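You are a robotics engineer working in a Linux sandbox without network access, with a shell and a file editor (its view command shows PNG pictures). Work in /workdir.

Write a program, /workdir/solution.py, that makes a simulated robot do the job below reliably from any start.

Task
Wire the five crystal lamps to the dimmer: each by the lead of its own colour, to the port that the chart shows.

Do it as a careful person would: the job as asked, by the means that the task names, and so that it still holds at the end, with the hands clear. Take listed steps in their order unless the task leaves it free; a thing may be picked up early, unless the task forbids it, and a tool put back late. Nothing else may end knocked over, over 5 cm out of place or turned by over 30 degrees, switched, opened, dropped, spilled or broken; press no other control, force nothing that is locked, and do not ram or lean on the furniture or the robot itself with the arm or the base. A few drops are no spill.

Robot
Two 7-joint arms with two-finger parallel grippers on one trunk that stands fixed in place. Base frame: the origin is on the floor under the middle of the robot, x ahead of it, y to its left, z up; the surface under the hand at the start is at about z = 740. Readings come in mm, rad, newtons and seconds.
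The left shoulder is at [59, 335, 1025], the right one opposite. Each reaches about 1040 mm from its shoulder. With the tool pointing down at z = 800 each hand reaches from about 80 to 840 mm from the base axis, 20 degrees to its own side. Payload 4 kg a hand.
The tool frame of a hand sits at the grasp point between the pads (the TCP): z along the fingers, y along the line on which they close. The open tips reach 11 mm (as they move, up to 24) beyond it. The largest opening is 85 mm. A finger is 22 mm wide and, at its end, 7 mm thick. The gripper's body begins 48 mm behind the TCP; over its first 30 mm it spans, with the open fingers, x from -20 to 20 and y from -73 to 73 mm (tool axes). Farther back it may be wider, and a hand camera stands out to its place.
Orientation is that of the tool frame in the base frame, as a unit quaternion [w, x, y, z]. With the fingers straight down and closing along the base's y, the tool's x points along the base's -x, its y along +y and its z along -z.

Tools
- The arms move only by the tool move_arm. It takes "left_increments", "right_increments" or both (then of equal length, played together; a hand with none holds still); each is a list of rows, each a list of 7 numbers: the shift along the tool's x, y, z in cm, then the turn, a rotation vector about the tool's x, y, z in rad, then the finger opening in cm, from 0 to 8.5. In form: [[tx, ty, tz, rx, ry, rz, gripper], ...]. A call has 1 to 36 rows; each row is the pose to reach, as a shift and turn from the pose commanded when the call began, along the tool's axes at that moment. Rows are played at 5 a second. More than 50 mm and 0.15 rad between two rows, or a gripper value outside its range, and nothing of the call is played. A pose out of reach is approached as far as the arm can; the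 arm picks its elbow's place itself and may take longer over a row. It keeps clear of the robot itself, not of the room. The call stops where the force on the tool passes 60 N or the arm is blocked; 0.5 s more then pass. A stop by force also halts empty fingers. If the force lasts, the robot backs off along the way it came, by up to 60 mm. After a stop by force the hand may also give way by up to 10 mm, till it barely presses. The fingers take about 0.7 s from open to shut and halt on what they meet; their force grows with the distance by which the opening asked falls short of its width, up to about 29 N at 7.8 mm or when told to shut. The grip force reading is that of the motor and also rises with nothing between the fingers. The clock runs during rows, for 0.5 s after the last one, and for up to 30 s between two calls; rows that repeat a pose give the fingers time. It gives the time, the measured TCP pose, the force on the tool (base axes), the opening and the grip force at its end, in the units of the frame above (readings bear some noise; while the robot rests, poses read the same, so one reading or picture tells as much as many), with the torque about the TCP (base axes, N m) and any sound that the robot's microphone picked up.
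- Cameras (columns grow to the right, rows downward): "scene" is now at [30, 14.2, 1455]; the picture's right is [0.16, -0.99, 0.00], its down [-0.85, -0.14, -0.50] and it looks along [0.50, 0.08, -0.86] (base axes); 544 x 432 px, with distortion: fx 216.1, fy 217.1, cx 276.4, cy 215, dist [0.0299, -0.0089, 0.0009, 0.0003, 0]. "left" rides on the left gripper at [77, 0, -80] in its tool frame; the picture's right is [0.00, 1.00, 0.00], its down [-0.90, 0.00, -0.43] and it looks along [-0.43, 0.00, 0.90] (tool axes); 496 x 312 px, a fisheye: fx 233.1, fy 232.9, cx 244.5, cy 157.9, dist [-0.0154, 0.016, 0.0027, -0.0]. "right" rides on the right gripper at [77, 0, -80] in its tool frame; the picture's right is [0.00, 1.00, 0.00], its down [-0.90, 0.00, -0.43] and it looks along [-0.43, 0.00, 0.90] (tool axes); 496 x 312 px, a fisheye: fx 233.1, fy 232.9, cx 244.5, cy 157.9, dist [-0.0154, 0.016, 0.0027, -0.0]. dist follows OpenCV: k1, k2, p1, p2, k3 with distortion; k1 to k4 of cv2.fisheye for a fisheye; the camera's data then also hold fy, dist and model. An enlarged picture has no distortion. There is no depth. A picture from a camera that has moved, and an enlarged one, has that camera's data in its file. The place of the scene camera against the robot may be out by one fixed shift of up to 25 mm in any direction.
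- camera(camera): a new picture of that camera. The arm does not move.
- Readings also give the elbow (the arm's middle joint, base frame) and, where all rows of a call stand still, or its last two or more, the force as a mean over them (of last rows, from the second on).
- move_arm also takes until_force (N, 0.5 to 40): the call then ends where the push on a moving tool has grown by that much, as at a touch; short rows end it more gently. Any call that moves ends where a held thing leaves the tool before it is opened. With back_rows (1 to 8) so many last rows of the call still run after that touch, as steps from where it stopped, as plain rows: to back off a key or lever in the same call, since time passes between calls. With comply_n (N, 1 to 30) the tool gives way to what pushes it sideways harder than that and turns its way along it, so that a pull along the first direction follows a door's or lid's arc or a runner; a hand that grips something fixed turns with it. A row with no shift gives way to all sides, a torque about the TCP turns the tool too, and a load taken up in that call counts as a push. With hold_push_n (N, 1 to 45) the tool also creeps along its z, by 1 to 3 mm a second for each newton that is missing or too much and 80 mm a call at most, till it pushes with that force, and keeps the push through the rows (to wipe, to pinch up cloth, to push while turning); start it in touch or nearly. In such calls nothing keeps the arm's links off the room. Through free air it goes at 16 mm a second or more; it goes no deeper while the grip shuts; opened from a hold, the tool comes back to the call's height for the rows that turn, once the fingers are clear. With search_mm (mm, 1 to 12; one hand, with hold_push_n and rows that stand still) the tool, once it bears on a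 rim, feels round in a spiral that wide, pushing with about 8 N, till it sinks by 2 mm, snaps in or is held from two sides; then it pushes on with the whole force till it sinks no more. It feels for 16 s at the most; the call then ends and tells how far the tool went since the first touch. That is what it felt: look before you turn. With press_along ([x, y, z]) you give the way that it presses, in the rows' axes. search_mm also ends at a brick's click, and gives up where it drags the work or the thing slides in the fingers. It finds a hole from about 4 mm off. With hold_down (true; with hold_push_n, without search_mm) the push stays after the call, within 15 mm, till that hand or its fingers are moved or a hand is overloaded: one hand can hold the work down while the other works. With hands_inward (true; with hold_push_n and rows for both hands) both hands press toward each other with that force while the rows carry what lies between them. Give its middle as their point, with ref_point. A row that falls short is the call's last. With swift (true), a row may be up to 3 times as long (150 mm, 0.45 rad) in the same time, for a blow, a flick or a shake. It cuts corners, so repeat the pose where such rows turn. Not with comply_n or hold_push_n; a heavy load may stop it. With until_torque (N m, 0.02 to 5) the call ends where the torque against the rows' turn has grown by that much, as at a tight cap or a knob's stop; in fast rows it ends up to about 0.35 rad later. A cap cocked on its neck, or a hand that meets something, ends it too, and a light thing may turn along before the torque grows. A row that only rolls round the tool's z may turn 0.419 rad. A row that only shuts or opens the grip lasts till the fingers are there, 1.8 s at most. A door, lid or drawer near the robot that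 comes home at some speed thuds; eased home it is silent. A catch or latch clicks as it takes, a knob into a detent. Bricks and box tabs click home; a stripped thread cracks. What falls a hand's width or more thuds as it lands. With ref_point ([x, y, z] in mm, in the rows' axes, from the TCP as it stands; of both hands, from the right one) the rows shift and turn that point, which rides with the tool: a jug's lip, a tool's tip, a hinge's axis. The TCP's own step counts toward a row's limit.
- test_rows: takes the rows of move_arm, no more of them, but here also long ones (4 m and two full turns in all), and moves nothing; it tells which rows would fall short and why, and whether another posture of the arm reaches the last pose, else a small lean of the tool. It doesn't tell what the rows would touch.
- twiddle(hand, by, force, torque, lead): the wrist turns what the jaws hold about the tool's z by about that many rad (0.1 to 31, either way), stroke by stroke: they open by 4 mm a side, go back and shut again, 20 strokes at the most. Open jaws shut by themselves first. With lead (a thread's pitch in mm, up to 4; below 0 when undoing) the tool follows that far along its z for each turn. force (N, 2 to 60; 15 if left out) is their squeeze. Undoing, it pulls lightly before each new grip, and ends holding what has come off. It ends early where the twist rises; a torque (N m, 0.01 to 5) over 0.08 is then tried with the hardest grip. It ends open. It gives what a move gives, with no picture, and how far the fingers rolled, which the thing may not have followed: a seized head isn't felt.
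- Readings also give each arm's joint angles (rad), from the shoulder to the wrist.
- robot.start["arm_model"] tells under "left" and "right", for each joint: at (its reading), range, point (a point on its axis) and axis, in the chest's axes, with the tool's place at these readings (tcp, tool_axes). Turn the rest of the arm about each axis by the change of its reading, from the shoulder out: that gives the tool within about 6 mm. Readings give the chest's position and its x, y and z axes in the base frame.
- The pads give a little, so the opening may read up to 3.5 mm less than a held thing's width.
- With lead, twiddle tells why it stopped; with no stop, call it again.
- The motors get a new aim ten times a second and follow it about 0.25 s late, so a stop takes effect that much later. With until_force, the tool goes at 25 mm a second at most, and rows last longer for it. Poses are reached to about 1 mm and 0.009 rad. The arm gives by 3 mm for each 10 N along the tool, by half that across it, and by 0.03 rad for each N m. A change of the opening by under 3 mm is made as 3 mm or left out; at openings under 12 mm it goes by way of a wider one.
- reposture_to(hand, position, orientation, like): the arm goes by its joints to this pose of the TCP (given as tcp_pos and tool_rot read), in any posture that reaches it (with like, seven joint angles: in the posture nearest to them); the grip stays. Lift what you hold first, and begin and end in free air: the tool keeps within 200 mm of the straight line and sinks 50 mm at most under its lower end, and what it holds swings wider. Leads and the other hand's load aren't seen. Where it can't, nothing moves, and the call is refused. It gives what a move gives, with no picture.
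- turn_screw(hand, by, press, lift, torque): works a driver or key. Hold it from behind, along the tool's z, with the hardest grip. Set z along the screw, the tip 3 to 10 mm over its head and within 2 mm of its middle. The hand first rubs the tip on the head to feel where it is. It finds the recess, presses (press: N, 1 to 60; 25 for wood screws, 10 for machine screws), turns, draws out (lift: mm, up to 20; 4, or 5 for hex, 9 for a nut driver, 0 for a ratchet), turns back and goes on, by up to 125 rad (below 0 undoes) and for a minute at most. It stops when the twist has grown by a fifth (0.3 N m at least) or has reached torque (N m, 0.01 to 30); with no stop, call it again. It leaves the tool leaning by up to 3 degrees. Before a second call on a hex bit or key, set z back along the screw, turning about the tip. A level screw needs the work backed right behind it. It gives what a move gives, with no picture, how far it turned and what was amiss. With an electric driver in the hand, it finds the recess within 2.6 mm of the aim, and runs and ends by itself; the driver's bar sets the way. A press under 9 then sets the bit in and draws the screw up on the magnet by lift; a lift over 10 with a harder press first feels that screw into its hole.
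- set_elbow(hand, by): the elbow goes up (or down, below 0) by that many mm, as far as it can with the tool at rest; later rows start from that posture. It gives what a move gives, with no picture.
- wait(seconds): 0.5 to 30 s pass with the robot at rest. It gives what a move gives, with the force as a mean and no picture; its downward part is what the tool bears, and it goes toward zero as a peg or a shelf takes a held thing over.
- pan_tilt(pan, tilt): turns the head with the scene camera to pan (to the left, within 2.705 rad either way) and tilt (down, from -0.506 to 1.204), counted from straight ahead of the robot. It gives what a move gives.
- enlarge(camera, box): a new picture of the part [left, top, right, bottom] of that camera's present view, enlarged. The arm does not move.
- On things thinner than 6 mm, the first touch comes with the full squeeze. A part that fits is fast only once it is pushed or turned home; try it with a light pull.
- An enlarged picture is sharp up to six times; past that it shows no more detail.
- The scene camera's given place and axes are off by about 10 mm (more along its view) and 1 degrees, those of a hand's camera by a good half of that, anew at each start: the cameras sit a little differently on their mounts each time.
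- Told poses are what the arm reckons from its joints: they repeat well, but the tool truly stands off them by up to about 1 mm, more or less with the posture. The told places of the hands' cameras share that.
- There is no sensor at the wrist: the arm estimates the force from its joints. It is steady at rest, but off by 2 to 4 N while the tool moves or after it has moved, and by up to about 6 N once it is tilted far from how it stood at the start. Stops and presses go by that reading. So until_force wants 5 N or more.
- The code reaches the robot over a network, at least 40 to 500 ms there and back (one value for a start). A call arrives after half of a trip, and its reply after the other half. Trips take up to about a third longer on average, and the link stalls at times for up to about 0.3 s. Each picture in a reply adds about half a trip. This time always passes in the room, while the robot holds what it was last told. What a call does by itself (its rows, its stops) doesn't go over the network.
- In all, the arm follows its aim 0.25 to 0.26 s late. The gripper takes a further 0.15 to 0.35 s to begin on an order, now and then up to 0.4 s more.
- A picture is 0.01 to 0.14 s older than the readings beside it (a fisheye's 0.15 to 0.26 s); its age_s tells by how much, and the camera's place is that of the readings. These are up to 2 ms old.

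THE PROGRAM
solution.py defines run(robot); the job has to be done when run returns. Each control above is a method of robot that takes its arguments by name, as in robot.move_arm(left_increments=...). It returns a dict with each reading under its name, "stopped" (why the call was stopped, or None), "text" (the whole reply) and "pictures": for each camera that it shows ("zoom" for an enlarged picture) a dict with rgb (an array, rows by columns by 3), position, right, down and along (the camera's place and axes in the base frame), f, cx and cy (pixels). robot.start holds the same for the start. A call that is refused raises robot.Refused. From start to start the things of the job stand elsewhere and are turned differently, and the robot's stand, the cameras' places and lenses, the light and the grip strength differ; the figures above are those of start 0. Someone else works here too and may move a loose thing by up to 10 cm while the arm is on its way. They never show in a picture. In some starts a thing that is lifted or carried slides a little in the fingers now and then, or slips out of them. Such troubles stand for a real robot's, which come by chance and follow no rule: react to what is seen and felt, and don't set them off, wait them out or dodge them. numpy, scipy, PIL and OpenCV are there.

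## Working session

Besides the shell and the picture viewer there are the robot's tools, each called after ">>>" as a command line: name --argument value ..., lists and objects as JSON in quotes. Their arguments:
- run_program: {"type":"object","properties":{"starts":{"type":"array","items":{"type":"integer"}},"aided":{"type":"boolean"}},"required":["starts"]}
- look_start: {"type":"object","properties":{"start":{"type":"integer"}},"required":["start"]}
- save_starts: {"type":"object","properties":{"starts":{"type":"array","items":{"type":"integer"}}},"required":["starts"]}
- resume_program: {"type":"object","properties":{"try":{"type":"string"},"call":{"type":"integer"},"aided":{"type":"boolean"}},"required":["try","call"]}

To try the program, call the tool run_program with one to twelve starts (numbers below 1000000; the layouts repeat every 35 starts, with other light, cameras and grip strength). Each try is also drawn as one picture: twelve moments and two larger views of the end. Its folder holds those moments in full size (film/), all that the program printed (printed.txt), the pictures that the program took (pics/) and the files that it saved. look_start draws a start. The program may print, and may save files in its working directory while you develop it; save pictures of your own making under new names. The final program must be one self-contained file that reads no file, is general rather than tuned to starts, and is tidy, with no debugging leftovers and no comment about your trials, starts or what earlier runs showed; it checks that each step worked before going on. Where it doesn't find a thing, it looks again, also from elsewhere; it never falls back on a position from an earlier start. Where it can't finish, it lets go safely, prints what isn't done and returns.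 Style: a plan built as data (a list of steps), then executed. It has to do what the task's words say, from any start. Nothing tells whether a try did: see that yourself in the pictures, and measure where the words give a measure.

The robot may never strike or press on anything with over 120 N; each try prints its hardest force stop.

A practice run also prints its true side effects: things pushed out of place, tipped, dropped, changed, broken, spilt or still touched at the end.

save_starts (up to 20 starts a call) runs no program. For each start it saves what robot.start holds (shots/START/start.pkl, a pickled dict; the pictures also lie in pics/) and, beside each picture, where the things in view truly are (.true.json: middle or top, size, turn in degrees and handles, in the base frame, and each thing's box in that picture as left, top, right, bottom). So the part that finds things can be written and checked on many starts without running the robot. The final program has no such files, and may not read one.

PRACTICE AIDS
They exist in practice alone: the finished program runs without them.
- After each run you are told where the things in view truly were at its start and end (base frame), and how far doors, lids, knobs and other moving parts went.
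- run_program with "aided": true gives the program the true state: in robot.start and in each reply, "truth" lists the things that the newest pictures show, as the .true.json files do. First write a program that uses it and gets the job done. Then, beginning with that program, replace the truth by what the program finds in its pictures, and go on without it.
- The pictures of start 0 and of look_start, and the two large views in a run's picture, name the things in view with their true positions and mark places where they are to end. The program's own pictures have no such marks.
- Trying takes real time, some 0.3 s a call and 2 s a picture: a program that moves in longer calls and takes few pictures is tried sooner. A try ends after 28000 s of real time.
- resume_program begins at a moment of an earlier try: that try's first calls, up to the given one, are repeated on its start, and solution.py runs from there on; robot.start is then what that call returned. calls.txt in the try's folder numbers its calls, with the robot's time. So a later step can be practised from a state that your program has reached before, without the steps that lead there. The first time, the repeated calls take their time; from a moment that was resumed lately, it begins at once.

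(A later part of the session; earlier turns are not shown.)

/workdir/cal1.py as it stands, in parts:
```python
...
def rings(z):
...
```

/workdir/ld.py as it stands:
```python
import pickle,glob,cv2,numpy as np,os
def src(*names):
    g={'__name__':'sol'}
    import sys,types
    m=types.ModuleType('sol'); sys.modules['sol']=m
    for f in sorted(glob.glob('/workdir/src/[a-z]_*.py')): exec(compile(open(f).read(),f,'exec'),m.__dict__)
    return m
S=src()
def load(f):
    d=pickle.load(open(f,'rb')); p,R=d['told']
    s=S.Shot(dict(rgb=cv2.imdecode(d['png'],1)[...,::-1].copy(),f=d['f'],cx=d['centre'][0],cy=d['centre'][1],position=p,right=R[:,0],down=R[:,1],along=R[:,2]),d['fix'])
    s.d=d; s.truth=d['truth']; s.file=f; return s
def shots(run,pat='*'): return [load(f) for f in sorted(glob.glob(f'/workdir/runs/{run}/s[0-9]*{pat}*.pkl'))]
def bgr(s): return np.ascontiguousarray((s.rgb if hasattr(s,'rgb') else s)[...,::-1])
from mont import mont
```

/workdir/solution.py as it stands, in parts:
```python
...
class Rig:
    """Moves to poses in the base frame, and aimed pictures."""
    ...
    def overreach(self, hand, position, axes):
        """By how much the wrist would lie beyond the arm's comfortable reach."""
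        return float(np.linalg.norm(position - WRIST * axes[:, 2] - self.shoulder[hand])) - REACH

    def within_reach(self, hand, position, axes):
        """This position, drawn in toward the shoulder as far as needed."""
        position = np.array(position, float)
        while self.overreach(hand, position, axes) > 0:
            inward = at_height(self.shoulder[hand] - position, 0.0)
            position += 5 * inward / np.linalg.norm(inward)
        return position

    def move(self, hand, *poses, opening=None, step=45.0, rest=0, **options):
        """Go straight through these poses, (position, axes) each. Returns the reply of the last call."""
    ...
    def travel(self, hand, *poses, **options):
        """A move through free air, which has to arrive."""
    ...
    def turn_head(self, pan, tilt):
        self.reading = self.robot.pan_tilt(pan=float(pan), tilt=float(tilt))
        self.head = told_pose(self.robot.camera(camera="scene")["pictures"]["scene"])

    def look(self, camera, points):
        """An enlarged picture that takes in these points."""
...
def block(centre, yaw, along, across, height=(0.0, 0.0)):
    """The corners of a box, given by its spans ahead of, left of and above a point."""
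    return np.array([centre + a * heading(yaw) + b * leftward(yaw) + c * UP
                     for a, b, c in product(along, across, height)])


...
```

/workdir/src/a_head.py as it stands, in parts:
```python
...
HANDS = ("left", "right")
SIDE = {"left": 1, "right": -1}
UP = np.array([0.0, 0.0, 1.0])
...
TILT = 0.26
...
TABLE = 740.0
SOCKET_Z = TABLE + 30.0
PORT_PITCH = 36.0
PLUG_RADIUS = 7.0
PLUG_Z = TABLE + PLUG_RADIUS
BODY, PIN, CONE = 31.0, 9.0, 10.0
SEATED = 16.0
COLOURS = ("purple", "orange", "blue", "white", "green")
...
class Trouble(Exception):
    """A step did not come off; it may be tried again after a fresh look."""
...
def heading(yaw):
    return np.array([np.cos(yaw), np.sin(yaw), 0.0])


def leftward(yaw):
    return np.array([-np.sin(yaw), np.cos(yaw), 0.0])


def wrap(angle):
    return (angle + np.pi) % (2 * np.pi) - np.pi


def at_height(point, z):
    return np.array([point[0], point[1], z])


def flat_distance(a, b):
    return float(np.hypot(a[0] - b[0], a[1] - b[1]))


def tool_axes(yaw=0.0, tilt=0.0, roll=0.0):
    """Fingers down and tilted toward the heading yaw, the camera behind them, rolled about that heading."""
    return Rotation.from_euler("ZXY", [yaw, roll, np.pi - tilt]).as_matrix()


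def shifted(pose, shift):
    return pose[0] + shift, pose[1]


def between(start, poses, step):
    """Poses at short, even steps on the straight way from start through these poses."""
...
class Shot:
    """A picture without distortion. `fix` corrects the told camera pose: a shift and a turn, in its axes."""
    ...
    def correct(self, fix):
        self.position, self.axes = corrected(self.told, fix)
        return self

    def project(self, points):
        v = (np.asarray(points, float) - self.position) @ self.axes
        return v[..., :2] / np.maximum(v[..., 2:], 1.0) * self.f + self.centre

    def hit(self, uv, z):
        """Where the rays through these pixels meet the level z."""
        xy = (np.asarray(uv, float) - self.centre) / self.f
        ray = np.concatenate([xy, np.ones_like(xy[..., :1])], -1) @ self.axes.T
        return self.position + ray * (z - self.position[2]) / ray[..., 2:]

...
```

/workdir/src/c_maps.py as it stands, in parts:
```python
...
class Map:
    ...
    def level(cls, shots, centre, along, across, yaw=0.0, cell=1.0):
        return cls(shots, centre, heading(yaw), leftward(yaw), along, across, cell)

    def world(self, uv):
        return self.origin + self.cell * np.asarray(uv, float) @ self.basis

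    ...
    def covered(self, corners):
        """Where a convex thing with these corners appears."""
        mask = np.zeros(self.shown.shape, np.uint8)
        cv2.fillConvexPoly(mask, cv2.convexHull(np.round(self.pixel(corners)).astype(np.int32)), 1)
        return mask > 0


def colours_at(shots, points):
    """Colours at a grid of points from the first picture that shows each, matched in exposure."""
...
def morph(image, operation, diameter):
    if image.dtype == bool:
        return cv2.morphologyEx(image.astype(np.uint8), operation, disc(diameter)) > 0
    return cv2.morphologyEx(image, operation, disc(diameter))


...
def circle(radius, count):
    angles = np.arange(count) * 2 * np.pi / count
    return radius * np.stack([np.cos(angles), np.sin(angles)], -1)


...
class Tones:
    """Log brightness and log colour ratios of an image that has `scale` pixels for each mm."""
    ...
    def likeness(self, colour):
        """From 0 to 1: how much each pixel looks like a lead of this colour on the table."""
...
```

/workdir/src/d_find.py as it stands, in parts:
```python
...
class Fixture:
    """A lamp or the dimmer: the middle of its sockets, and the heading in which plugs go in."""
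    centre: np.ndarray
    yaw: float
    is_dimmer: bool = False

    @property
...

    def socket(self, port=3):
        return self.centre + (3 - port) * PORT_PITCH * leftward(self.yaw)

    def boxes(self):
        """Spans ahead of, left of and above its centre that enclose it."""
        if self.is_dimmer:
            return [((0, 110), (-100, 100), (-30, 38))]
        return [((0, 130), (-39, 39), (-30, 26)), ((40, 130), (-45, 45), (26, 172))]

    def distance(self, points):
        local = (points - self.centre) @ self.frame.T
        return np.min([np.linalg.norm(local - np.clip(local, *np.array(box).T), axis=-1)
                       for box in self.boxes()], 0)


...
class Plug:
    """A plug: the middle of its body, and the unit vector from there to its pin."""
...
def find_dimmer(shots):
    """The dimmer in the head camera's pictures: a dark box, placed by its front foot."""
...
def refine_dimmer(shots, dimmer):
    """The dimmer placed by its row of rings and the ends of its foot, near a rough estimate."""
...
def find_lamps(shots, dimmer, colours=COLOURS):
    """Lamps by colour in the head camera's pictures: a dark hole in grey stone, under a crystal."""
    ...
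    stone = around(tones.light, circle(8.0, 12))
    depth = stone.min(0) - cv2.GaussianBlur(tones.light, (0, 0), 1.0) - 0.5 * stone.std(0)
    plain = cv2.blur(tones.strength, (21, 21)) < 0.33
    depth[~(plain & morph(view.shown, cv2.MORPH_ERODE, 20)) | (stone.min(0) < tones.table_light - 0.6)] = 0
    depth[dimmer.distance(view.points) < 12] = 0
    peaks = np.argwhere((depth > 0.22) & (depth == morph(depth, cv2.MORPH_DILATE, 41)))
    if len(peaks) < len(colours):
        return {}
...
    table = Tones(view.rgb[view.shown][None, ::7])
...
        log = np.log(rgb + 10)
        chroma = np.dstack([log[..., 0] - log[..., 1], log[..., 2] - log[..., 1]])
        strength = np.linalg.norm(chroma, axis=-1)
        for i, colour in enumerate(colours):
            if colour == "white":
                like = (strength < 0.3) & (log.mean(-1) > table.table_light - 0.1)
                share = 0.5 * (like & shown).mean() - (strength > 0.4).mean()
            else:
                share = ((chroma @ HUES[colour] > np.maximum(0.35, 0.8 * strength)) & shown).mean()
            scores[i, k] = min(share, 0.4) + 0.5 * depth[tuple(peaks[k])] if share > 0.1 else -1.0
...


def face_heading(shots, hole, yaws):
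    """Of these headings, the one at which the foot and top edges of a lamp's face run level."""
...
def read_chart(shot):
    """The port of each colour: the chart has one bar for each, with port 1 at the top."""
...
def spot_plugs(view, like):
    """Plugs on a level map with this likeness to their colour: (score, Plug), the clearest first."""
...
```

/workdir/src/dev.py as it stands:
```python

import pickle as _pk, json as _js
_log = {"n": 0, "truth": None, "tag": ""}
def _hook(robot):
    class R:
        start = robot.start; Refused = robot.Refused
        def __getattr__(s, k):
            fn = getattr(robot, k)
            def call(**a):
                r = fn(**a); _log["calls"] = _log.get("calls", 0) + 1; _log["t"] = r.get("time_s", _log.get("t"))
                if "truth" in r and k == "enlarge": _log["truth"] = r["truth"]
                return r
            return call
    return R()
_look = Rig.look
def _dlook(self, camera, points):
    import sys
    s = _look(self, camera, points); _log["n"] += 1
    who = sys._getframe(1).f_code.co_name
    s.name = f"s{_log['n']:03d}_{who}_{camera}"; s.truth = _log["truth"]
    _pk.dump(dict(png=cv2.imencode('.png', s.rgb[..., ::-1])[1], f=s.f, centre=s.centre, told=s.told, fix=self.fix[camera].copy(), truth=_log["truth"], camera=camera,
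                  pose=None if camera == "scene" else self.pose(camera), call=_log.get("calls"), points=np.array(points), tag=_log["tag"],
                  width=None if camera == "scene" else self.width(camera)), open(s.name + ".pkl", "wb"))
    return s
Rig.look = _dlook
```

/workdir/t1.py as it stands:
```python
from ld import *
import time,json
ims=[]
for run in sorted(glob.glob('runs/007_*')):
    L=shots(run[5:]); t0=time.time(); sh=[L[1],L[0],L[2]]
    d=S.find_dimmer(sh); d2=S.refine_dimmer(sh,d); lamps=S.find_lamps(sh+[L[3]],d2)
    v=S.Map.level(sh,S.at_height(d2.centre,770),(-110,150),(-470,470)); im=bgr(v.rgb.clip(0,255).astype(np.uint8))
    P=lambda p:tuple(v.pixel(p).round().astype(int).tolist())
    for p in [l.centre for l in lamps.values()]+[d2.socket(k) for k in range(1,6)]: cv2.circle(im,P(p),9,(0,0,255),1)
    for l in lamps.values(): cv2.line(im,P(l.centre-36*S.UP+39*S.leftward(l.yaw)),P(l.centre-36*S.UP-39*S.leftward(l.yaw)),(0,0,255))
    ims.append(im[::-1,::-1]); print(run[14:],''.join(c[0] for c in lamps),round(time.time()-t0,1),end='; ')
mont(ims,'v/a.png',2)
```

View /workdir/v/a.png

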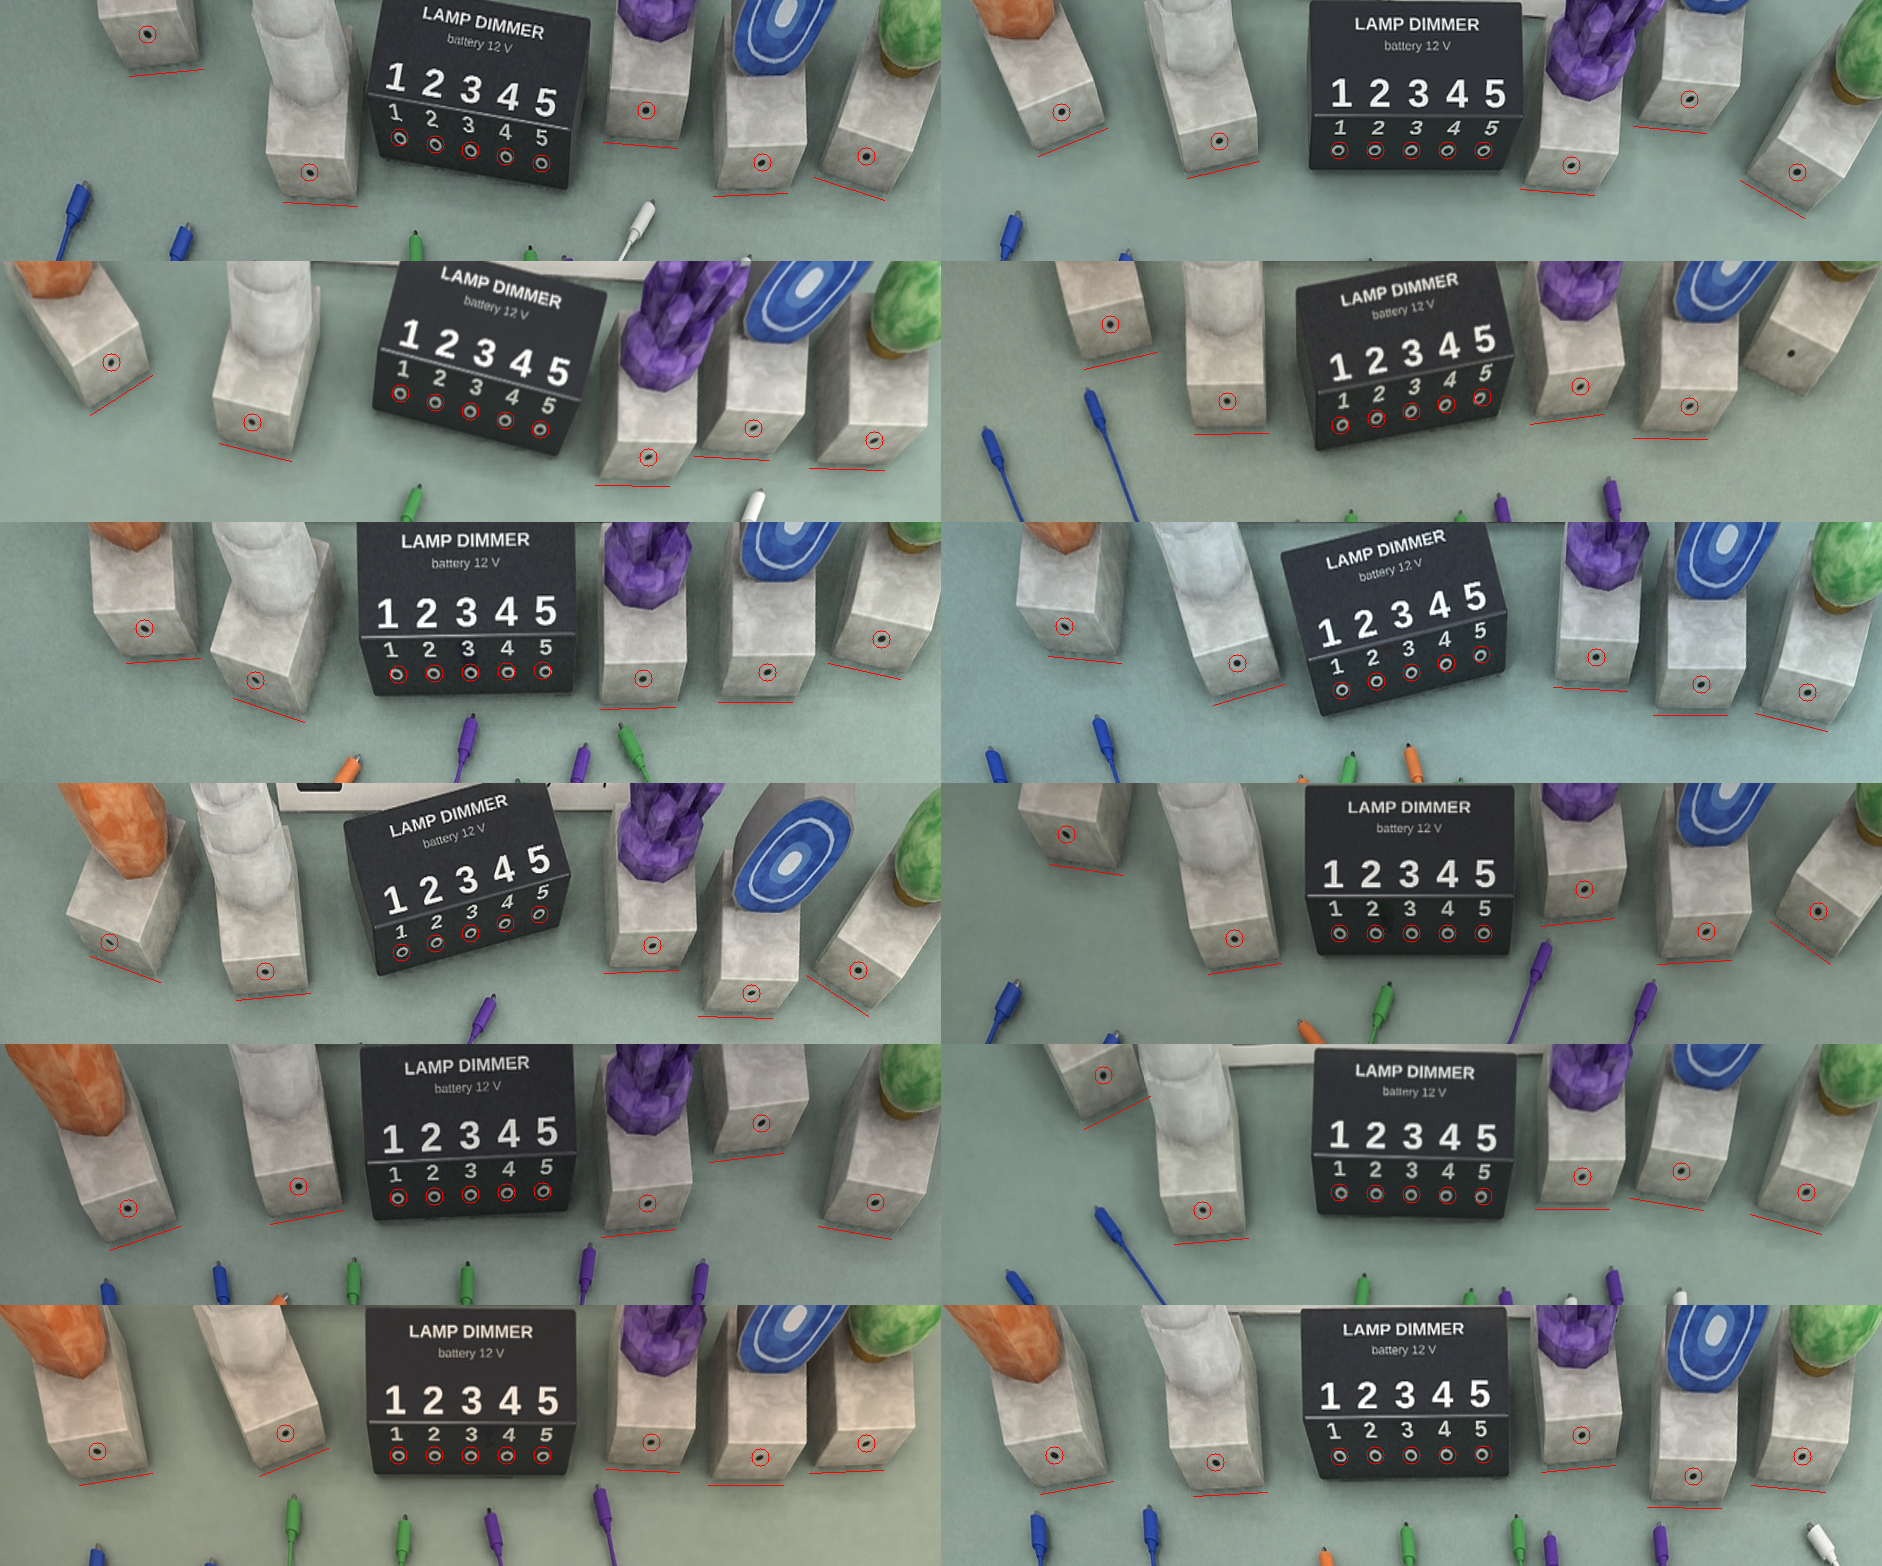

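```bash
cd /workdir && python3 - <<'E'
p='src/d_find.py'; s=open(p).read()
s=s.replace('''    holes = view.world(peaks[:, ::-1])
    behind = np.array([[[72.0, y, z] for y in range(-40, 41, 2)] for z in range(44, 90, 2)])
''','''    lamps = [Fixture(hole, face_heading(shots, hole, np.arange(-0.8, 0.8, 0.02))) for hole in view.world(peaks[:, ::-1])]
    crystal = np.array([[[72.0, y, z] for y in range(-36, 37, 2)] for z in range(44, 90, 2)])
''').replace('''    scores = np.zeros((len(colours), len(holes)))
    for k, hole in enumerate(holes):
        rgb, shown = colours_at(shots, hole + behind)
''','''    scores = np.zeros((len(colours), len(lamps)))
    for k, lamp in enumerate(lamps):
        rgb, shown = colours_at(shots, lamp.centre + crystal @ lamp.frame)
''').replace('''    return {colours[i]: Fixture(holes[k], face_heading(shots, holes[k], np.arange(-0.8, 0.8, 0.02)))
            for i, k in zip(*linear_sum_assignment(-scores)) if scores[i, k] > 0}
''','''    return {colours[i]: lamps[k] for i, k in zip(*linear_sum_assignment(-scores)) if scores[i, k] > 0}
''').replace('''    def socket(self, port=3):''','''    @property
    def frame(self):
        return np.array([heading(self.yaw), leftward(self.yaw), UP])

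    def socket(self, port=3):''').replace('''(points - self.centre) @ np.array([heading(self.yaw), leftward(self.yaw), UP]).T''','''(points - self.centre) @ self.frame.T''').replace("((30, 130), (-45, 45), (26, 172))","((40, 130), (-45, 45), (26, 172))")
open(p,'w').write(s)
E
python3 t1.py
cat > src/e_measure.py <<'E'


# ---------------------------------------------------------------------------------- measuring at close range

def socket_marks(shot, fixture):
    """Pixel centres of round marks like this fixture's sockets: pale rings on the dimmer, a dark hole on a lamp."""
    scale = shot.scale(fixture.centre)
    diameter, sign = (12.5, 1) if fixture.is_dimmer else (7.0, -1)
    grey = sign * cv2.GaussianBlur(shot.rgb.mean(-1).astype(np.float32), (0, 0), max(0.6, 0.2 * scale))
    window = np.ones((int(0.8 * diameter * scale) | 1,) * 2, np.uint8)
    high, low = cv2.dilate(grey, window), cv2.erode(grey, window)
    mask = ((2 * grey > high + low) & (high - low > 18)).astype(np.uint8)
    contours, links = cv2.findContours(mask, cv2.RETR_CCOMP, cv2.CHAIN_APPROX_NONE)
    marks = []
    for k, contour in enumerate(contours):
        child, parent = links[0, k, 2:]
        if parent >= 0 or len(contour) < 20:
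            continue
        middle, sizes, _ = cv2.fitEllipse(contour)
        area = cv2.contourArea(contour)
        hollow = child >= 0 and cv2.contourArea(contours[child]) > 0.15 * area
        size = (max(sizes) + 1) / shot.scale(shot.hit(middle, SOCKET_Z))
        if (hollow == fixture.is_dimmer and abs(area - np.pi / 4 * np.prod(sizes)) < 0.04 * area
                and min(sizes) > 0.3 * max(sizes) and 0.75 < size / diameter < 1.3):
            marks.append(middle)
    return np.array(marks).reshape(-1, 2)


def match_ports(shot, marks, dimmer, within):
    """(port, pixel) for each mark that lies near a port."""
    pairs = []
    for mark in marks:
        gaps = [flat_distance(shot.hit(mark, SOCKET_Z), dimmer.socket(port)) for port in PORTS]
        if min(gaps) < within:
            pairs.append((PORTS[int(np.argmin(gaps))], mark))
    return pairs


def dimmer_from_row(shot, marks):
    """The dimmer, if five of these marks stand in an even row."""
    points = shot.hit(marks, SOCKET_Z)
    for first, last in product(points, points):
        across = first - last
        if across[1] > 0 and abs(np.linalg.norm(across) / (4 * PORT_PITCH) - 1) < 0.15:
            if all(np.linalg.norm(points - last - across * k / 4, axis=1).min() < 4 for k in (1, 2, 3)):
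                return Fixture((first + last) / 2, float(np.arctan2(-across[0], across[1])), True)
    return None


def fit_hand_camera(sightings, dimmer):
    """The camera's fix and the dimmer that agree with all (shot, port, pixel), and the misfit in mm."""
    def placed(x):
        return Fixture(dimmer.centre + [x[6], x[7], 0], dimmer.yaw + x[8], True)

    def errors(x):
        return np.concatenate([(shot.correct(x[:6]).project(placed(x).socket(port)) - pixel) / shot.scale(dimmer.centre)
                               for shot, port, pixel in sightings])

    x = least_squares(lambda x: np.concatenate([errors(x) / 0.25, x[:3] / 7, x[3:6] / 0.012]), np.zeros(9),
                      loss="soft_l1", f_scale=2.0, x_scale=[1, 1, 1, 0.01, 0.01, 0.01, 1, 1, 0.01]).x
    return x[:6], placed(x), float(np.median(np.abs(errors(x))))


def fit_head_camera(shot, pixels, points):
    """The fix with which the head camera sees these points at these pixels."""
    def errors(fix):
        miss = shot.correct(fix).project(points) - pixels
        return np.concatenate([miss.ravel(), fix[:3] / 18, fix[3:] / 0.018])

    return least_squares(errors, np.zeros(6), loss="soft_l1", f_scale=2.0, x_scale=[1, 1, 1, 0.002, 0.002, 0.002]).x


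def silhouette(shot, plug, margin=0.0):
    """How much of each pixel the plug's body and cone cover."""
    across = np.cross(UP, plug.axis)
    across /= np.linalg.norm(across)
    rim = circle(1.0, 24) @ np.array([across, np.cross(plug.axis, across)])
    mask = np.zeros(shot.rgb.shape[:2], np.uint8)
    for ends in (((BODY / 2, 6.9), (-BODY / 2, 6.9)), ((-BODY / 2, 4.5), (-BODY / 2 - CONE, 3.0))):
        uv = shot.project(np.concatenate([plug.centre + along * plug.axis + (radius + margin) * rim
                                          for along, radius in ends]))
        cv2.fillConvexPoly(mask, cv2.convexHull(np.round(16 * uv).astype(np.int32)), 255, cv2.LINE_AA, 4)
    return mask / np.float32(255)


def fit_plug(shot, like, plug):
    """A plug that lies on the table, fitted to its outline; and the share of that outline which it fills."""
    evidence = cv2.GaussianBlur(like, (0, 0), 0.6 * shot.scale(plug.centre)) - 0.5

    def placed(x):
        return Plug(plug.centre + [x[0], x[1], 0], heading(plug.yaw + x[2] / 20))

    best = minimize(lambda x: -(evidence * silhouette(shot, placed(x))).sum(), np.zeros(3), method="Nelder-Mead",
                    options={"initial_simplex": np.vstack([np.zeros(3), 2 * np.eye(3)]), "xatol": 0.05, "fatol": 5}).x
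    mask = silhouette(shot, placed(best))
    return placed(best), float((like * mask).sum() / max(mask.sum(), 1.0))
E
sed -i 's/^PORT_PITCH = 36.0/PORTS = (1, 2, 3, 4, 5)\nPORT_PITCH = 36.0/' src/a_head.py
cat > src/f_job.py <<'E'


# ---------------------------------------------------------------------------------- the job

@dataclass(frozen=True)
class Grip:
    """How a hand holds a plug: its tilt, its heading against the plug's, and its place on the plug."""
    hand: str
    tilt: float = TILT
    turn: float = 0.0
    behind: float = 4.0
    depth: float = 20.0
    opening: float = 30.0

    def pose(self, plug):
        axes = tool_axes(plug.yaw + self.turn, self.tilt)
        return plug.centre - self.behind * plug.axis - self.depth * axes[:, 2], axes


@dataclass
class End:
    """One end of a connection: the lead's colour, and the dimmer's port or, with None, the lamp."""
    colour: str
    port: int = None
    done: bool = False

    def __str__(self):
        return f"the {self.colour} lead in " + (f"port {self.port}" if self.port else "its lamp")


@dataclass
class Table:
    """The table as the head camera sees it: where each colour lies, and where there is room."""
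    view: Map
    like: dict
    top: np.ndarray


class Job:
    def __init__(self, robot):
        self.rig = Rig(robot)
        self.dimmer, self.lamps, self.chart = None, {}, None
        self.ends = []

    # -- room to move

    def fixture(self, end):
        return self.dimmer if end.port else self.lamps[end.colour]

    def seat(self, end, back=0.0):
        """The plug of this end when it is home, or so far back from there."""
        fixture = self.fixture(end)
        axis = heading(fixture.yaw)
        return Plug(fixture.socket(end.port or 3) - (SEATED + back) * axis, axis)

    def clearance(self, pose, opening):
        """The least gap between a hand at this pose and the dimmer or a lamp."""
        half = opening / 2
        balls = np.array([(0, s * (half + y), z, r) for s in (1, -1) for y, z, r in ((2, 12, 11), (9, -15, 14))]
                         + [(0, s * (0.4 * half + 30), -45, 22) for s in (1, -1)]
                         + [(0, 0, -85, 42), (0, 0, -130, 46), (0, 0, -190, 52), (0, 0, -260, 58), (77, 0, -90, 28)])
        points = pose[0] + balls[:, :3] @ pose[1].T
        fixtures = [f for f in (self.dimmer, *self.lamps.values()) if f]
        return min([(f.distance(points) - balls[:, 3]).min() for f in fixtures], default=100.0)

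    def can_take(self, hand, pose, opening=30.0):
        """Whether the arm reaches this pose, with its wrist in range and the hand clear of things."""
        (x, y, _), across = pose[0] - self.rig.shoulder[hand], pose[1][:, 1]
        twist = SIDE[hand] * (np.arctan2(-across[0], across[1]) - np.arctan2(y, x))
        return (self.rig.overreach(hand, *pose) <= 0 and abs(wrap(twist - 0.65)) < 1.68
                and self.clearance(pose, opening) > 1)

    def go(self, hand, pose, opening=None, rest=0):
        """Travel to a pose, on a way that bends toward the robot where things are near."""
        start, width = self.rig.aim[hand], max(self.rig.width(hand), opening or 0)
        needed = min(15, self.clearance(start, width) - 1, self.clearance(pose, width) - 1)
        for back in (0, 30, 60, 100, 150):
            way = [shifted(p, [-back, 0, 0]) for p in (start, pose) if back] + [pose]
            if all(self.clearance(p, width) > needed for p in between(start, way, 15)):
                break
        self.rig.travel(hand, *way, opening=opening, rest=rest)

    def park(self, *hands):
        for hand in hands or HANDS:
            pose = np.array([380.0, 480.0 * SIDE[hand], 1030.0]), tool_axes(0.75 * SIDE[hand])
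            position, axes = self.rig.aim[hand]
            if position[2] < 850:
                self.rig.move(hand, (at_height(position, 860.0), axes))
            if np.linalg.norm(position - pose[0]) > 5:
                self.go(hand, pose, opening=30.0)

    # -- looking with the head

    def tiles(self):
        """Three enlarged pictures that together show the table before the robot, the middle one first."""
        self.park()
        x, y, _ = self.dimmer.centre if self.dimmer else (680.0, 0.0, 0.0)
        return [self.rig.look("scene", block(np.array([x, y + aside, TABLE]), 0, (-360, 240), (-210, 210)))
                for aside in (0, 400, -400)]

    def survey(self):
        """Find the dimmer and the lamps."""
        for pan, tilt in ((0, 0.95), (0.12, 0.85), (-0.12, 1.05), (0, 0.75)):
            self.park()
            self.rig.turn_head(pan, tilt)
            shots = self.tiles()
            rough = find_dimmer(shots)
            if rough is None:
                continue
            self.dimmer = refine_dimmer(shots, rough)
            lamps = find_lamps(shots, self.dimmer)
            self.lamps.update(lamps)
            note("survey", self.dimmer, lamps)  #dev
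            if len(lamps) == len(COLOURS):
                return
        raise Trouble("the dimmer and the five lamps were not all found")

    def study_chart(self):
        for width, top in ((300, 400), (450, 480), (220, 360)):
            centre = at_height(self.dimmer.centre, TABLE) + [170, 0, 0]
            self.chart = read_chart(self.rig.look("scene", block(centre, 0, (-100, 100), (-width, width), (30, top))))
            if self.chart:
                return
        raise Trouble("the chart could not be read")

    def overview(self):
        shots = self.tiles()
        view = Map.level(shots, at_height(self.dimmer.centre, PLUG_Z), (-380, 130), (-620, 620))
        tones = Tones(view.rgb)
        free = view.shown.copy()
        for fixture in (self.dimmer, *self.lamps.values()):
            for box in fixture.boxes():
                free &= ~view.covered(block(fixture.centre, fixture.yaw, *box))
        bare = free & (tones.strength < 0.13) & (np.abs(tones.light - tones.table_light) < 0.5)
        top = morph(morph(morph(bare, cv2.MORPH_OPEN, 5), cv2.MORPH_CLOSE, 45), cv2.MORPH_OPEN, 45)
        for end in self.ends:
            if end.done:
                seat = self.seat(end)
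                free &= ~view.covered(block(seat.centre, seat.yaw, (-27, 17), (-10, 10), (-8, 8)))
        near = morph(top, cv2.MORPH_DILATE, 31)
        return Table(view, {colour: tones.likeness(colour) * (free & near) for colour in COLOURS}, top)

    # -- calibration

    def calibrate(self, hand):
        """Find how the hand's camera truly sits, from several views of the dimmer's rings."""
        rig, sightings = self.rig, []
        views = [(0, 0.45, 0, 300), (0, 0.3, 0, 175), (0.6, 0.3, 0, 190), (0, 0.3, 0.4, 195), (0, 0.7, 0, 185),
                 (0, 0.3, -0.4, 195), (-0.6, 0.3, 0, 190), (0, 0.1, 0, 195)]
        for yaw, tilt, roll, distance in views:
            axes = tool_axes(self.dimmer.yaw + yaw, tilt, roll)
            eye = self.dimmer.centre - distance * axes @ [-0.37, 0, 0.93]
            position = rig.within_reach(hand, eye - axes @ rig.mount[hand][0], axes)
            while self.clearance((position, axes), 30) < 20:
                position += [-5, 0, 5]
            self.go(hand, (position, axes), opening=30.0, rest=1)
            spare = 18 if sightings else 70
            shot = rig.look(hand, block(self.dimmer.centre, self.dimmer.yaw, (-spare, spare), (-80 - spare, 80 + spare)))
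            marks = socket_marks(shot, self.dimmer)
            dimmer = self.dimmer if sightings else dimmer_from_row(shot, marks)
            if dimmer is None:
                continue
            sightings += [(shot, port, pixel) for port, pixel in match_ports(shot, marks, dimmer, 16)]
            rig.fix[hand], dimmer, misfit = fit_hand_camera(sightings, dimmer)
            for lamp in self.lamps.values():
                lamp.centre = lamp.centre + dimmer.centre - self.dimmer.centre
            self.dimmer = dimmer
        note("cal", hand, len(sightings), misfit, rig.fix[hand], self.dimmer)  #dev
        if len(sightings) < 20 or misfit > 0.5:
            raise Trouble(f"the {hand} camera could not be calibrated")
        self.park(hand)

    def align_head(self):
        """Correct the head camera's pose, so that it sees the ports where the hands measured them."""
        shots = self.tiles()
        rough = find_dimmer(shots)
        if rough is None:
            raise Trouble("the dimmer was not found again")
        seen = refine_dimmer(shots, rough)
        pixels = shots[0].project([seen.socket(port) for port in PORTS])
        self.rig.fix["scene"] = fit_head_camera(shots[0], pixels, [self.dimmer.socket(port) for port in PORTS])
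        lamps = find_lamps([shot.correct(self.rig.fix["scene"]) for shot in shots], self.dimmer)
        self.lamps.update(lamps)
        note("head", self.rig.fix["scene"], lamps)  #dev

    # -- picking up

    def above(self, end, grip, aside=0.0):
        """The pose from which a hand with a plug looks at this end's socket."""
        return shifted(grip.pose(self.seat(end, 32)), 100 * UP + aside * leftward(self.fixture(end).yaw))

    def serves(self, grip, end):
        """Whether a plug in this grip can be put into this end's socket."""
        return (grip.turn == 0 and grip.tilt == TILT and self.rig.overreach(grip.hand, *self.above(end, grip)) <= 0
                and self.rig.overreach(grip.hand, *grip.pose(self.seat(end, -10))) <= 0)

    def grips(self, plug):
        """The ways in which a hand can take this plug, the most useful first."""
        ways = [Grip(hand, tilt, turn) for turn in (0.0, np.pi) for tilt in (TILT, 0.0) for hand in HANDS]
        ways = [way for way in ways if self.can_take(way.hand, way.pose(plug))
                and self.can_take(way.hand, shifted(way.pose(plug), 95 * UP))]
        return sorted(ways, key=lambda way: (way.turn, -way.tilt, self.rig.overreach(way.hand, *way.pose(plug))))

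    def pick(self, colour, plug, grip):
        """Take this plug from the table. Returns the grip as it was made."""
        rig, hand = self.rig, grip.hand
        self.go(hand, shifted(grip.pose(plug), 95 * UP), opening=grip.opening, rest=1)
        shot = rig.look(hand, block(plug.centre, plug.yaw, (-60, 50), (-55, 55)))
        view = Map.level([shot], plug.centre, (-70, 60), (-60, 60), plug.yaw, cell=0.5)
        found = spot_plugs(view, Tones(view.rgb, 2.0).likeness(colour) * view.shown)
        found = [seen for score, seen in found if score > 1.0 and seen.axis @ plug.axis > 0.7]
        if not found:
            raise Trouble(f"the {colour} plug is not where it was seen")
        tones = Tones(shot.rgb, shot.scale(plug.centre))
        like = tones.likeness(colour)
        seen = min(found, key=lambda seen: flat_distance(seen.centre, plug.centre))
        seen, filled = fit_plug(shot, like, seen)
        note("pick", colour, hand, "head", plug, "fine", seen, filled, truth(shot, colour, seen))  #dev
        plug = seen
        pose = grip.pose(plug)
        rig.travel(hand, shifted(pose, 22 * UP), opening=grip.opening)
        rig.move(hand, pose, step=8, rest=1)
        rig.move(hand, opening=0.0)
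        note(" shut", rig.width(hand), rig.force(hand), rig.pose(hand)[0] - pose[0])  #dev
        if not 12.0 < rig.width(hand) < 15.0:
            raise Trouble(f"the {colour} plug was not gripped cleanly")
        rig.look(hand, block(plug.centre, plug.yaw, (-34, 34), (-22, 22)))
        rig.move(hand, shifted(pose, 15 * UP), shifted(pose, 70 * UP), step=20)
        return grip

    # -- laying down

    def free_spot(self, table, colour, plug, grip, end):
        """A bare place where this grip can lay the plug, and from which a hand can take it to this end."""
        taken = np.max([like for other, like in table.like.items() if other != colour], 0) > 0.4
        room = cv2.distanceTransform((table.top & ~taken).astype(np.uint8), cv2.DIST_L2, 3)
        seat, options = self.seat(end), []
        for x, y, yaw in product(range(-270, -79, 15), range(-300, 301, 15), (0.0, 0.4, -0.4)):
            centre = at_height(self.dimmer.centre, PLUG_Z) + [x, y, 0]
            gap = table.view.at(room, centre + np.outer((-30, -15, 0, 15, 25), heading(yaw))).min()
            cost = (12 * max(0, 32 - gap) + 0.4 * flat_distance(centre, plug.centre)
                    + 0.3 * flat_distance(centre, seat.centre) + 40 * abs(yaw))
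            options.append((cost, Plug(centre, heading(yaw))))
        takers = [Grip(hand) for hand in HANDS if self.serves(Grip(hand), end)]
        for _, spot in sorted(options, key=lambda option: option[0]):
            near = [replace(spot, centre=spot.centre + [12, y, 0]) for y in (-15, 15)]
            if (self.can_take(grip.hand, grip.pose(spot))
                    and any(all(self.can_take(taker.hand, taker.pose(p)) for p in near) for taker in takers)):
                return spot
        raise Trouble(f"there is no room to lay the {colour} plug down")

    def lay_down(self, grip, spot):
        rig, hand, pose = self.rig, grip.hand, grip.pose(spot)
        back = -35 * spot.axis if grip.turn == 0 else np.zeros(3)
        self.go(hand, shifted(pose, 70 * UP + back))
        rig.travel(hand, shifted(pose, 14 * UP + back), shifted(pose, 12 * UP))
        rig.move(hand, shifted(pose, 0.7 * UP), step=6)
        rig.move(hand, opening=26.0)
        rig.move(hand, shifted(pose, 100 * UP))

    # -- plugging in

    def sight_socket(self, end, grip):
        """Measure this end's socket from above, with the plug in the hand."""
        rig, hand, fixture = self.rig, grip.hand, self.fixture(end)
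        socket = fixture.socket(end.port or 3)
        side = np.sign(rig.pose(hand)[0][1] - socket[1]) or 1.0
        for aside in (28 * side, -28 * side, 0.0, 45 * side):
            pose = self.above(end, grip, aside)
            if self.clearance(pose, 14) < 8 or rig.overreach(hand, *pose) > 12:
                continue
            self.go(hand, pose, rest=1)
            shot = rig.look(hand, block(socket, fixture.yaw, (-25, 25), (-60, 60), (-30, 25)))
            marks = socket_marks(shot, fixture)
            if end.port:
                pairs = match_ports(shot, marks, fixture, 10)
                if end.port in dict(pairs):
                    shift = shot.hit(dict(pairs)[end.port], SOCKET_Z) - socket
                    note(" port", aside, [(p, shot.hit(m, SOCKET_Z) - fixture.socket(p)) for p, m in pairs])  #dev
                    fixture.centre = fixture.centre + shift
                    return
            else:
                holes = [hole for hole in shot.hit(marks, SOCKET_Z) if flat_distance(hole, socket) < 40]
                if len(holes) == 1:
                    yaw = face_heading([shot], holes[0], fixture.yaw + np.arange(-0.3, 0.3, 0.006))
                    note(" hole", aside, holes[0] - socket, np.degrees([fixture.yaw, yaw]), truth(shot, "lamp"))  #dev
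                    fixture.centre, fixture.yaw = holes[0], yaw
                    return
        raise Trouble(f"the socket for {end} is not where it was seen")

    def plug_in(self, end, grip):
        rig, hand = self.rig, grip.hand
        self.sight_socket(end, grip)
        axis = self.seat(end).axis
        rig.travel(hand, shifted(grip.pose(self.seat(end, 30)), 30 * UP))
        for rise, force in ((0, 22), (0, 30), (2.5, 22), (-2.5, 22)):
            home = shifted(grip.pose(self.seat(end)), rise * UP)
            rig.travel(hand, shifted(home, -18 * axis), step=20, rest=1)
            shot = rig.look(hand, block(self.seat(end, 18).centre, self.seat(end).yaw, (-34, 38), (-22, 22)))
            note("  standoff", rig.width(hand), rig.force(hand), rig.pose(hand)[0] - rig.aim[hand][0], truth(shot, end.colour, self.seat(end, 18)))  #dev
            reply = rig.move(hand, shifted(home, 13 * axis), step=2.5, until_force=force)
            rig.aim[hand] = rig.pose(hand)
            miss = self.fixture(end).frame @ (rig.pose(hand)[0] - home[0])
            note("  push", str(end), rise, force, "snap" in reply["text"], str(reply["stopped"])[:18], miss, rig.force(hand), rig.width(hand))  #dev
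            if "snap" in reply["text"]:
                end.done = True
                break
        if not end.done:
            rig.move(hand, shifted(home, -40 * axis))
            raise Trouble(f"{end} did not go home")
        self.release(hand)

    def release(self, hand):
        """Take the load off the fingers, open them a little and lift them off the plug."""
        rig = self.rig
        rig.move(hand, rig.pose(hand), rest=1)
        note("  unloaded", rig.force(hand))  #dev
        rig.move(hand, opening=23.0)
        rig.move(hand, shifted(rig.aim[hand], 25 * UP), shifted(rig.aim[hand], 80 * UP - 20 * rig.aim[hand][1][:, 2] * [3, 3, 0]), step=25)

    # -- one lead

    def loose_plugs(self, table, colour, count):
        return [plug for score, plug in spot_plugs(table.view, table.like[colour]) if score > 1.0][:count]

    def advance(self, colour):
        """Bring one loose plug of this lead to a socket, or to where the other hand can take it on."""
        ends = [end for end in self.ends if end.colour == colour and not end.done]
        table = self.overview()
        options = []
        for plug, end in product(self.loose_plugs(table, colour, len(ends)), ends):
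            for rank, grip in enumerate(self.grips(plug)):
                cost = flat_distance(plug.centre, self.seat(end).centre) + 10 * rank + 400 * (not self.serves(grip, end))
                options.append((cost, plug, end, grip))
        if not options:
            raise Trouble(f"no {colour} plug lies within reach")
        _, plug, end, grip = min(options, key=lambda option: option[0])
        try:
            grip = self.pick(colour, plug, grip)
            if self.serves(grip, end):
                self.plug_in(end, grip)
            else:
                spot = self.free_spot(table, colour, plug, grip, end)
                note(" stage", spot)  #dev
                self.lay_down(grip, spot)
        except Trouble:
            if self.rig.opening[grip.hand] == 0 and 12.0 < self.rig.width(grip.hand) < 15.0:
                self.lay_down(grip, self.free_spot(table, colour, plug, grip, end))
            else:
                self.rig.move(grip.hand, opening=30.0)
            raise

    def connect(self, colour):
        """Plug both ends of this lead in."""
        for _ in range(6):
            if all(end.done for end in self.ends if end.colour == colour):
                return
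            try:
                self.advance(colour)
            except Trouble as trouble:
                note("TROUBLE", trouble)  #dev


def run(robot):
    job = Job(_hook(robot))
    job.survey(); job.study_chart(); job.calibrate("left"); job.calibrate("right"); job.align_head()
    job.ends = [End(colour, port) for colour in COLOURS for port in (job.chart[colour], None)]
    for colour in ("purple", "green", "orange", "white", "blue"):
        job.connect(colour)
    job.overview()
    print([str(end) for end in job.ends if not end.done], _log["t"], _log["calls"])
E
cat >> src/dev.py <<'E'
def _fmt(v):
    if isinstance(v, (Fixture, Plug)): return f"({v.centre[0]:.1f},{v.centre[1]:.1f},{v.centre[2]:.1f}|{np.degrees(v.yaw):.1f})"
    if isinstance(v, dict): return " ".join(f"{k}:{_fmt(x)}" for k, x in v.items())
    if isinstance(v, (list, tuple, np.ndarray)): return "[" + " ".join(_fmt(x) for x in v) + "]"
    if isinstance(v, (float, np.floating)): return f"{v:.1f}" if abs(v) >= 1 else f"{v:.3f}" if abs(v) < .05 else f"{v:.2f}"
    return str(v)
def note(*a):
    open("log.txt", "a").write(f"c{_log.get('calls')} s{_log['n']} t{_log.get('t') or 0:.0f} " + " ".join(_fmt(x) for x in a) + "\n")
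def truth(shot, name, plug=None):
    T = [t for t in (shot.truth or []) if t["name"].endswith(name + (" plug" if plug else ""))]
    if not T: return ""
    if plug is None: return "T", [(t["name"], t["centre"], t["yaw"] + 90) for t in T]
    t = min(T, key=lambda t: np.linalg.norm(t["centre"] - plug.centre))
    return "T", np.array([plug.axis, leftward(plug.yaw), UP]) @ (t["centre"] - plug.centre), np.degrees(wrap(np.radians(t["yaw"] + 90) - plug.yaw)), t.get("tilt")
E
cat > build.sh <<'E'
#!/bin/bash
cd /workdir
if [ "$1" = final ]; then cat src/[a-z]_*.py | grep -v '#dev' | sed 's/Job(_hook(robot))/Job(robot)/' > solution.py; else cat src/[a-z]_*.py src/dev.py > solution.py; fi
python3 -c "import ast;ast.parse(open('solution.py').read())" && wc -l solution.py
E
chmod +x build.sh; ./build.sh
cat > t2.py <<'E'
from ld import *
Z=[pickle.load(open(f,'rb')) for f in sorted(glob.glob('runs/004_start0/z*.pkl'))]
for h in S.HANDS:
    sg=[]; d=None
    for t,c,box,z,l in Z[::-1]:
        if c!=h or t!='cal': continue
        s=S.Shot(z['pictures']['zoom'],fix if d else np.zeros(6)); m=S.socket_marks(s,d or S.Fixture(np.array([605,39,770.]),-.14,True))
        d=d or S.dimmer_from_row(s,m); sg+=[(s,p,u) for p,u in S.match_ports(s,m,d,16)]; fix,d,mis=S.fit_hand_camera(sg,d); print(len(m),end=' ')
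    print(len(sg),fix.round(3),d,mis)
for i in(-3,-2):
    s=S.Shot(Z[i][3]['pictures']['zoom'],fix); m=S.socket_marks(s,S.Fixture(np.array([588,-253,770.]),0)); H=s.hit(m,770); print(H,S.face_heading([s],H[0],np.arange(-.3,.3,.006)))
s=S.Shot(Z[-1][3]['pictures']['zoom'],fix); P=S.Plug(np.array([460,-85,747.]),S.heading(.2)); print(S.fit_plug(s,S.Tones(s.rgb,s.scale(P.centre)).likeness('purple'),P))
E
python3 t2.py
```

```text
1 pobwg 2.7; 11 pobwg 2.2; 14 pobwg 2.3; 16 pobwg 1.9; 17 pobwg 2.3; 2 pobwg 3.4; 3 pobwg 2.9; 5 pobwg 2.4; 6 pobwg 2.3; 7 pobwg 2.6; 8 pobwg 2.4; 9 pobwg 2.2; 1026 solution.py
5 3 4 5 4 5 5 4 35 [ 2.2050e+00  6.2750e+00  1.0014e+01  6.0000e-03 -8.0000e-03 -4.0000e-03] Fixture(centre=array([605.81598328,  38.38642922, 770.        ]), yaw=np.float64(-0.14579251976610327), is_dimmer=True) 0.11573967879226797
5 3 4 5 4 5 5 4 35 [ 4.640e+00  1.728e+00  5.100e+00 -2.000e-03 -8.000e-03 -1.600e-02] Fixture(centre=array([606.25060756,  38.69045238, 770.        ]), yaw=np.float64(-0.1387803336771112), is_dimmer=True) 0.16844198000031846
[[ 588.46954252 -253.91693597  770.        ]] -0.059999999999999776
[[ 589.40893294 -252.91448215  770.        ]] -0.059999999999999776
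(Plug(centre=array([462.91437173, -87.47404221, 747.        ]), axis=array([0.96019822, 0.27931949, 0.        ])), 0.9419925212860107)
```

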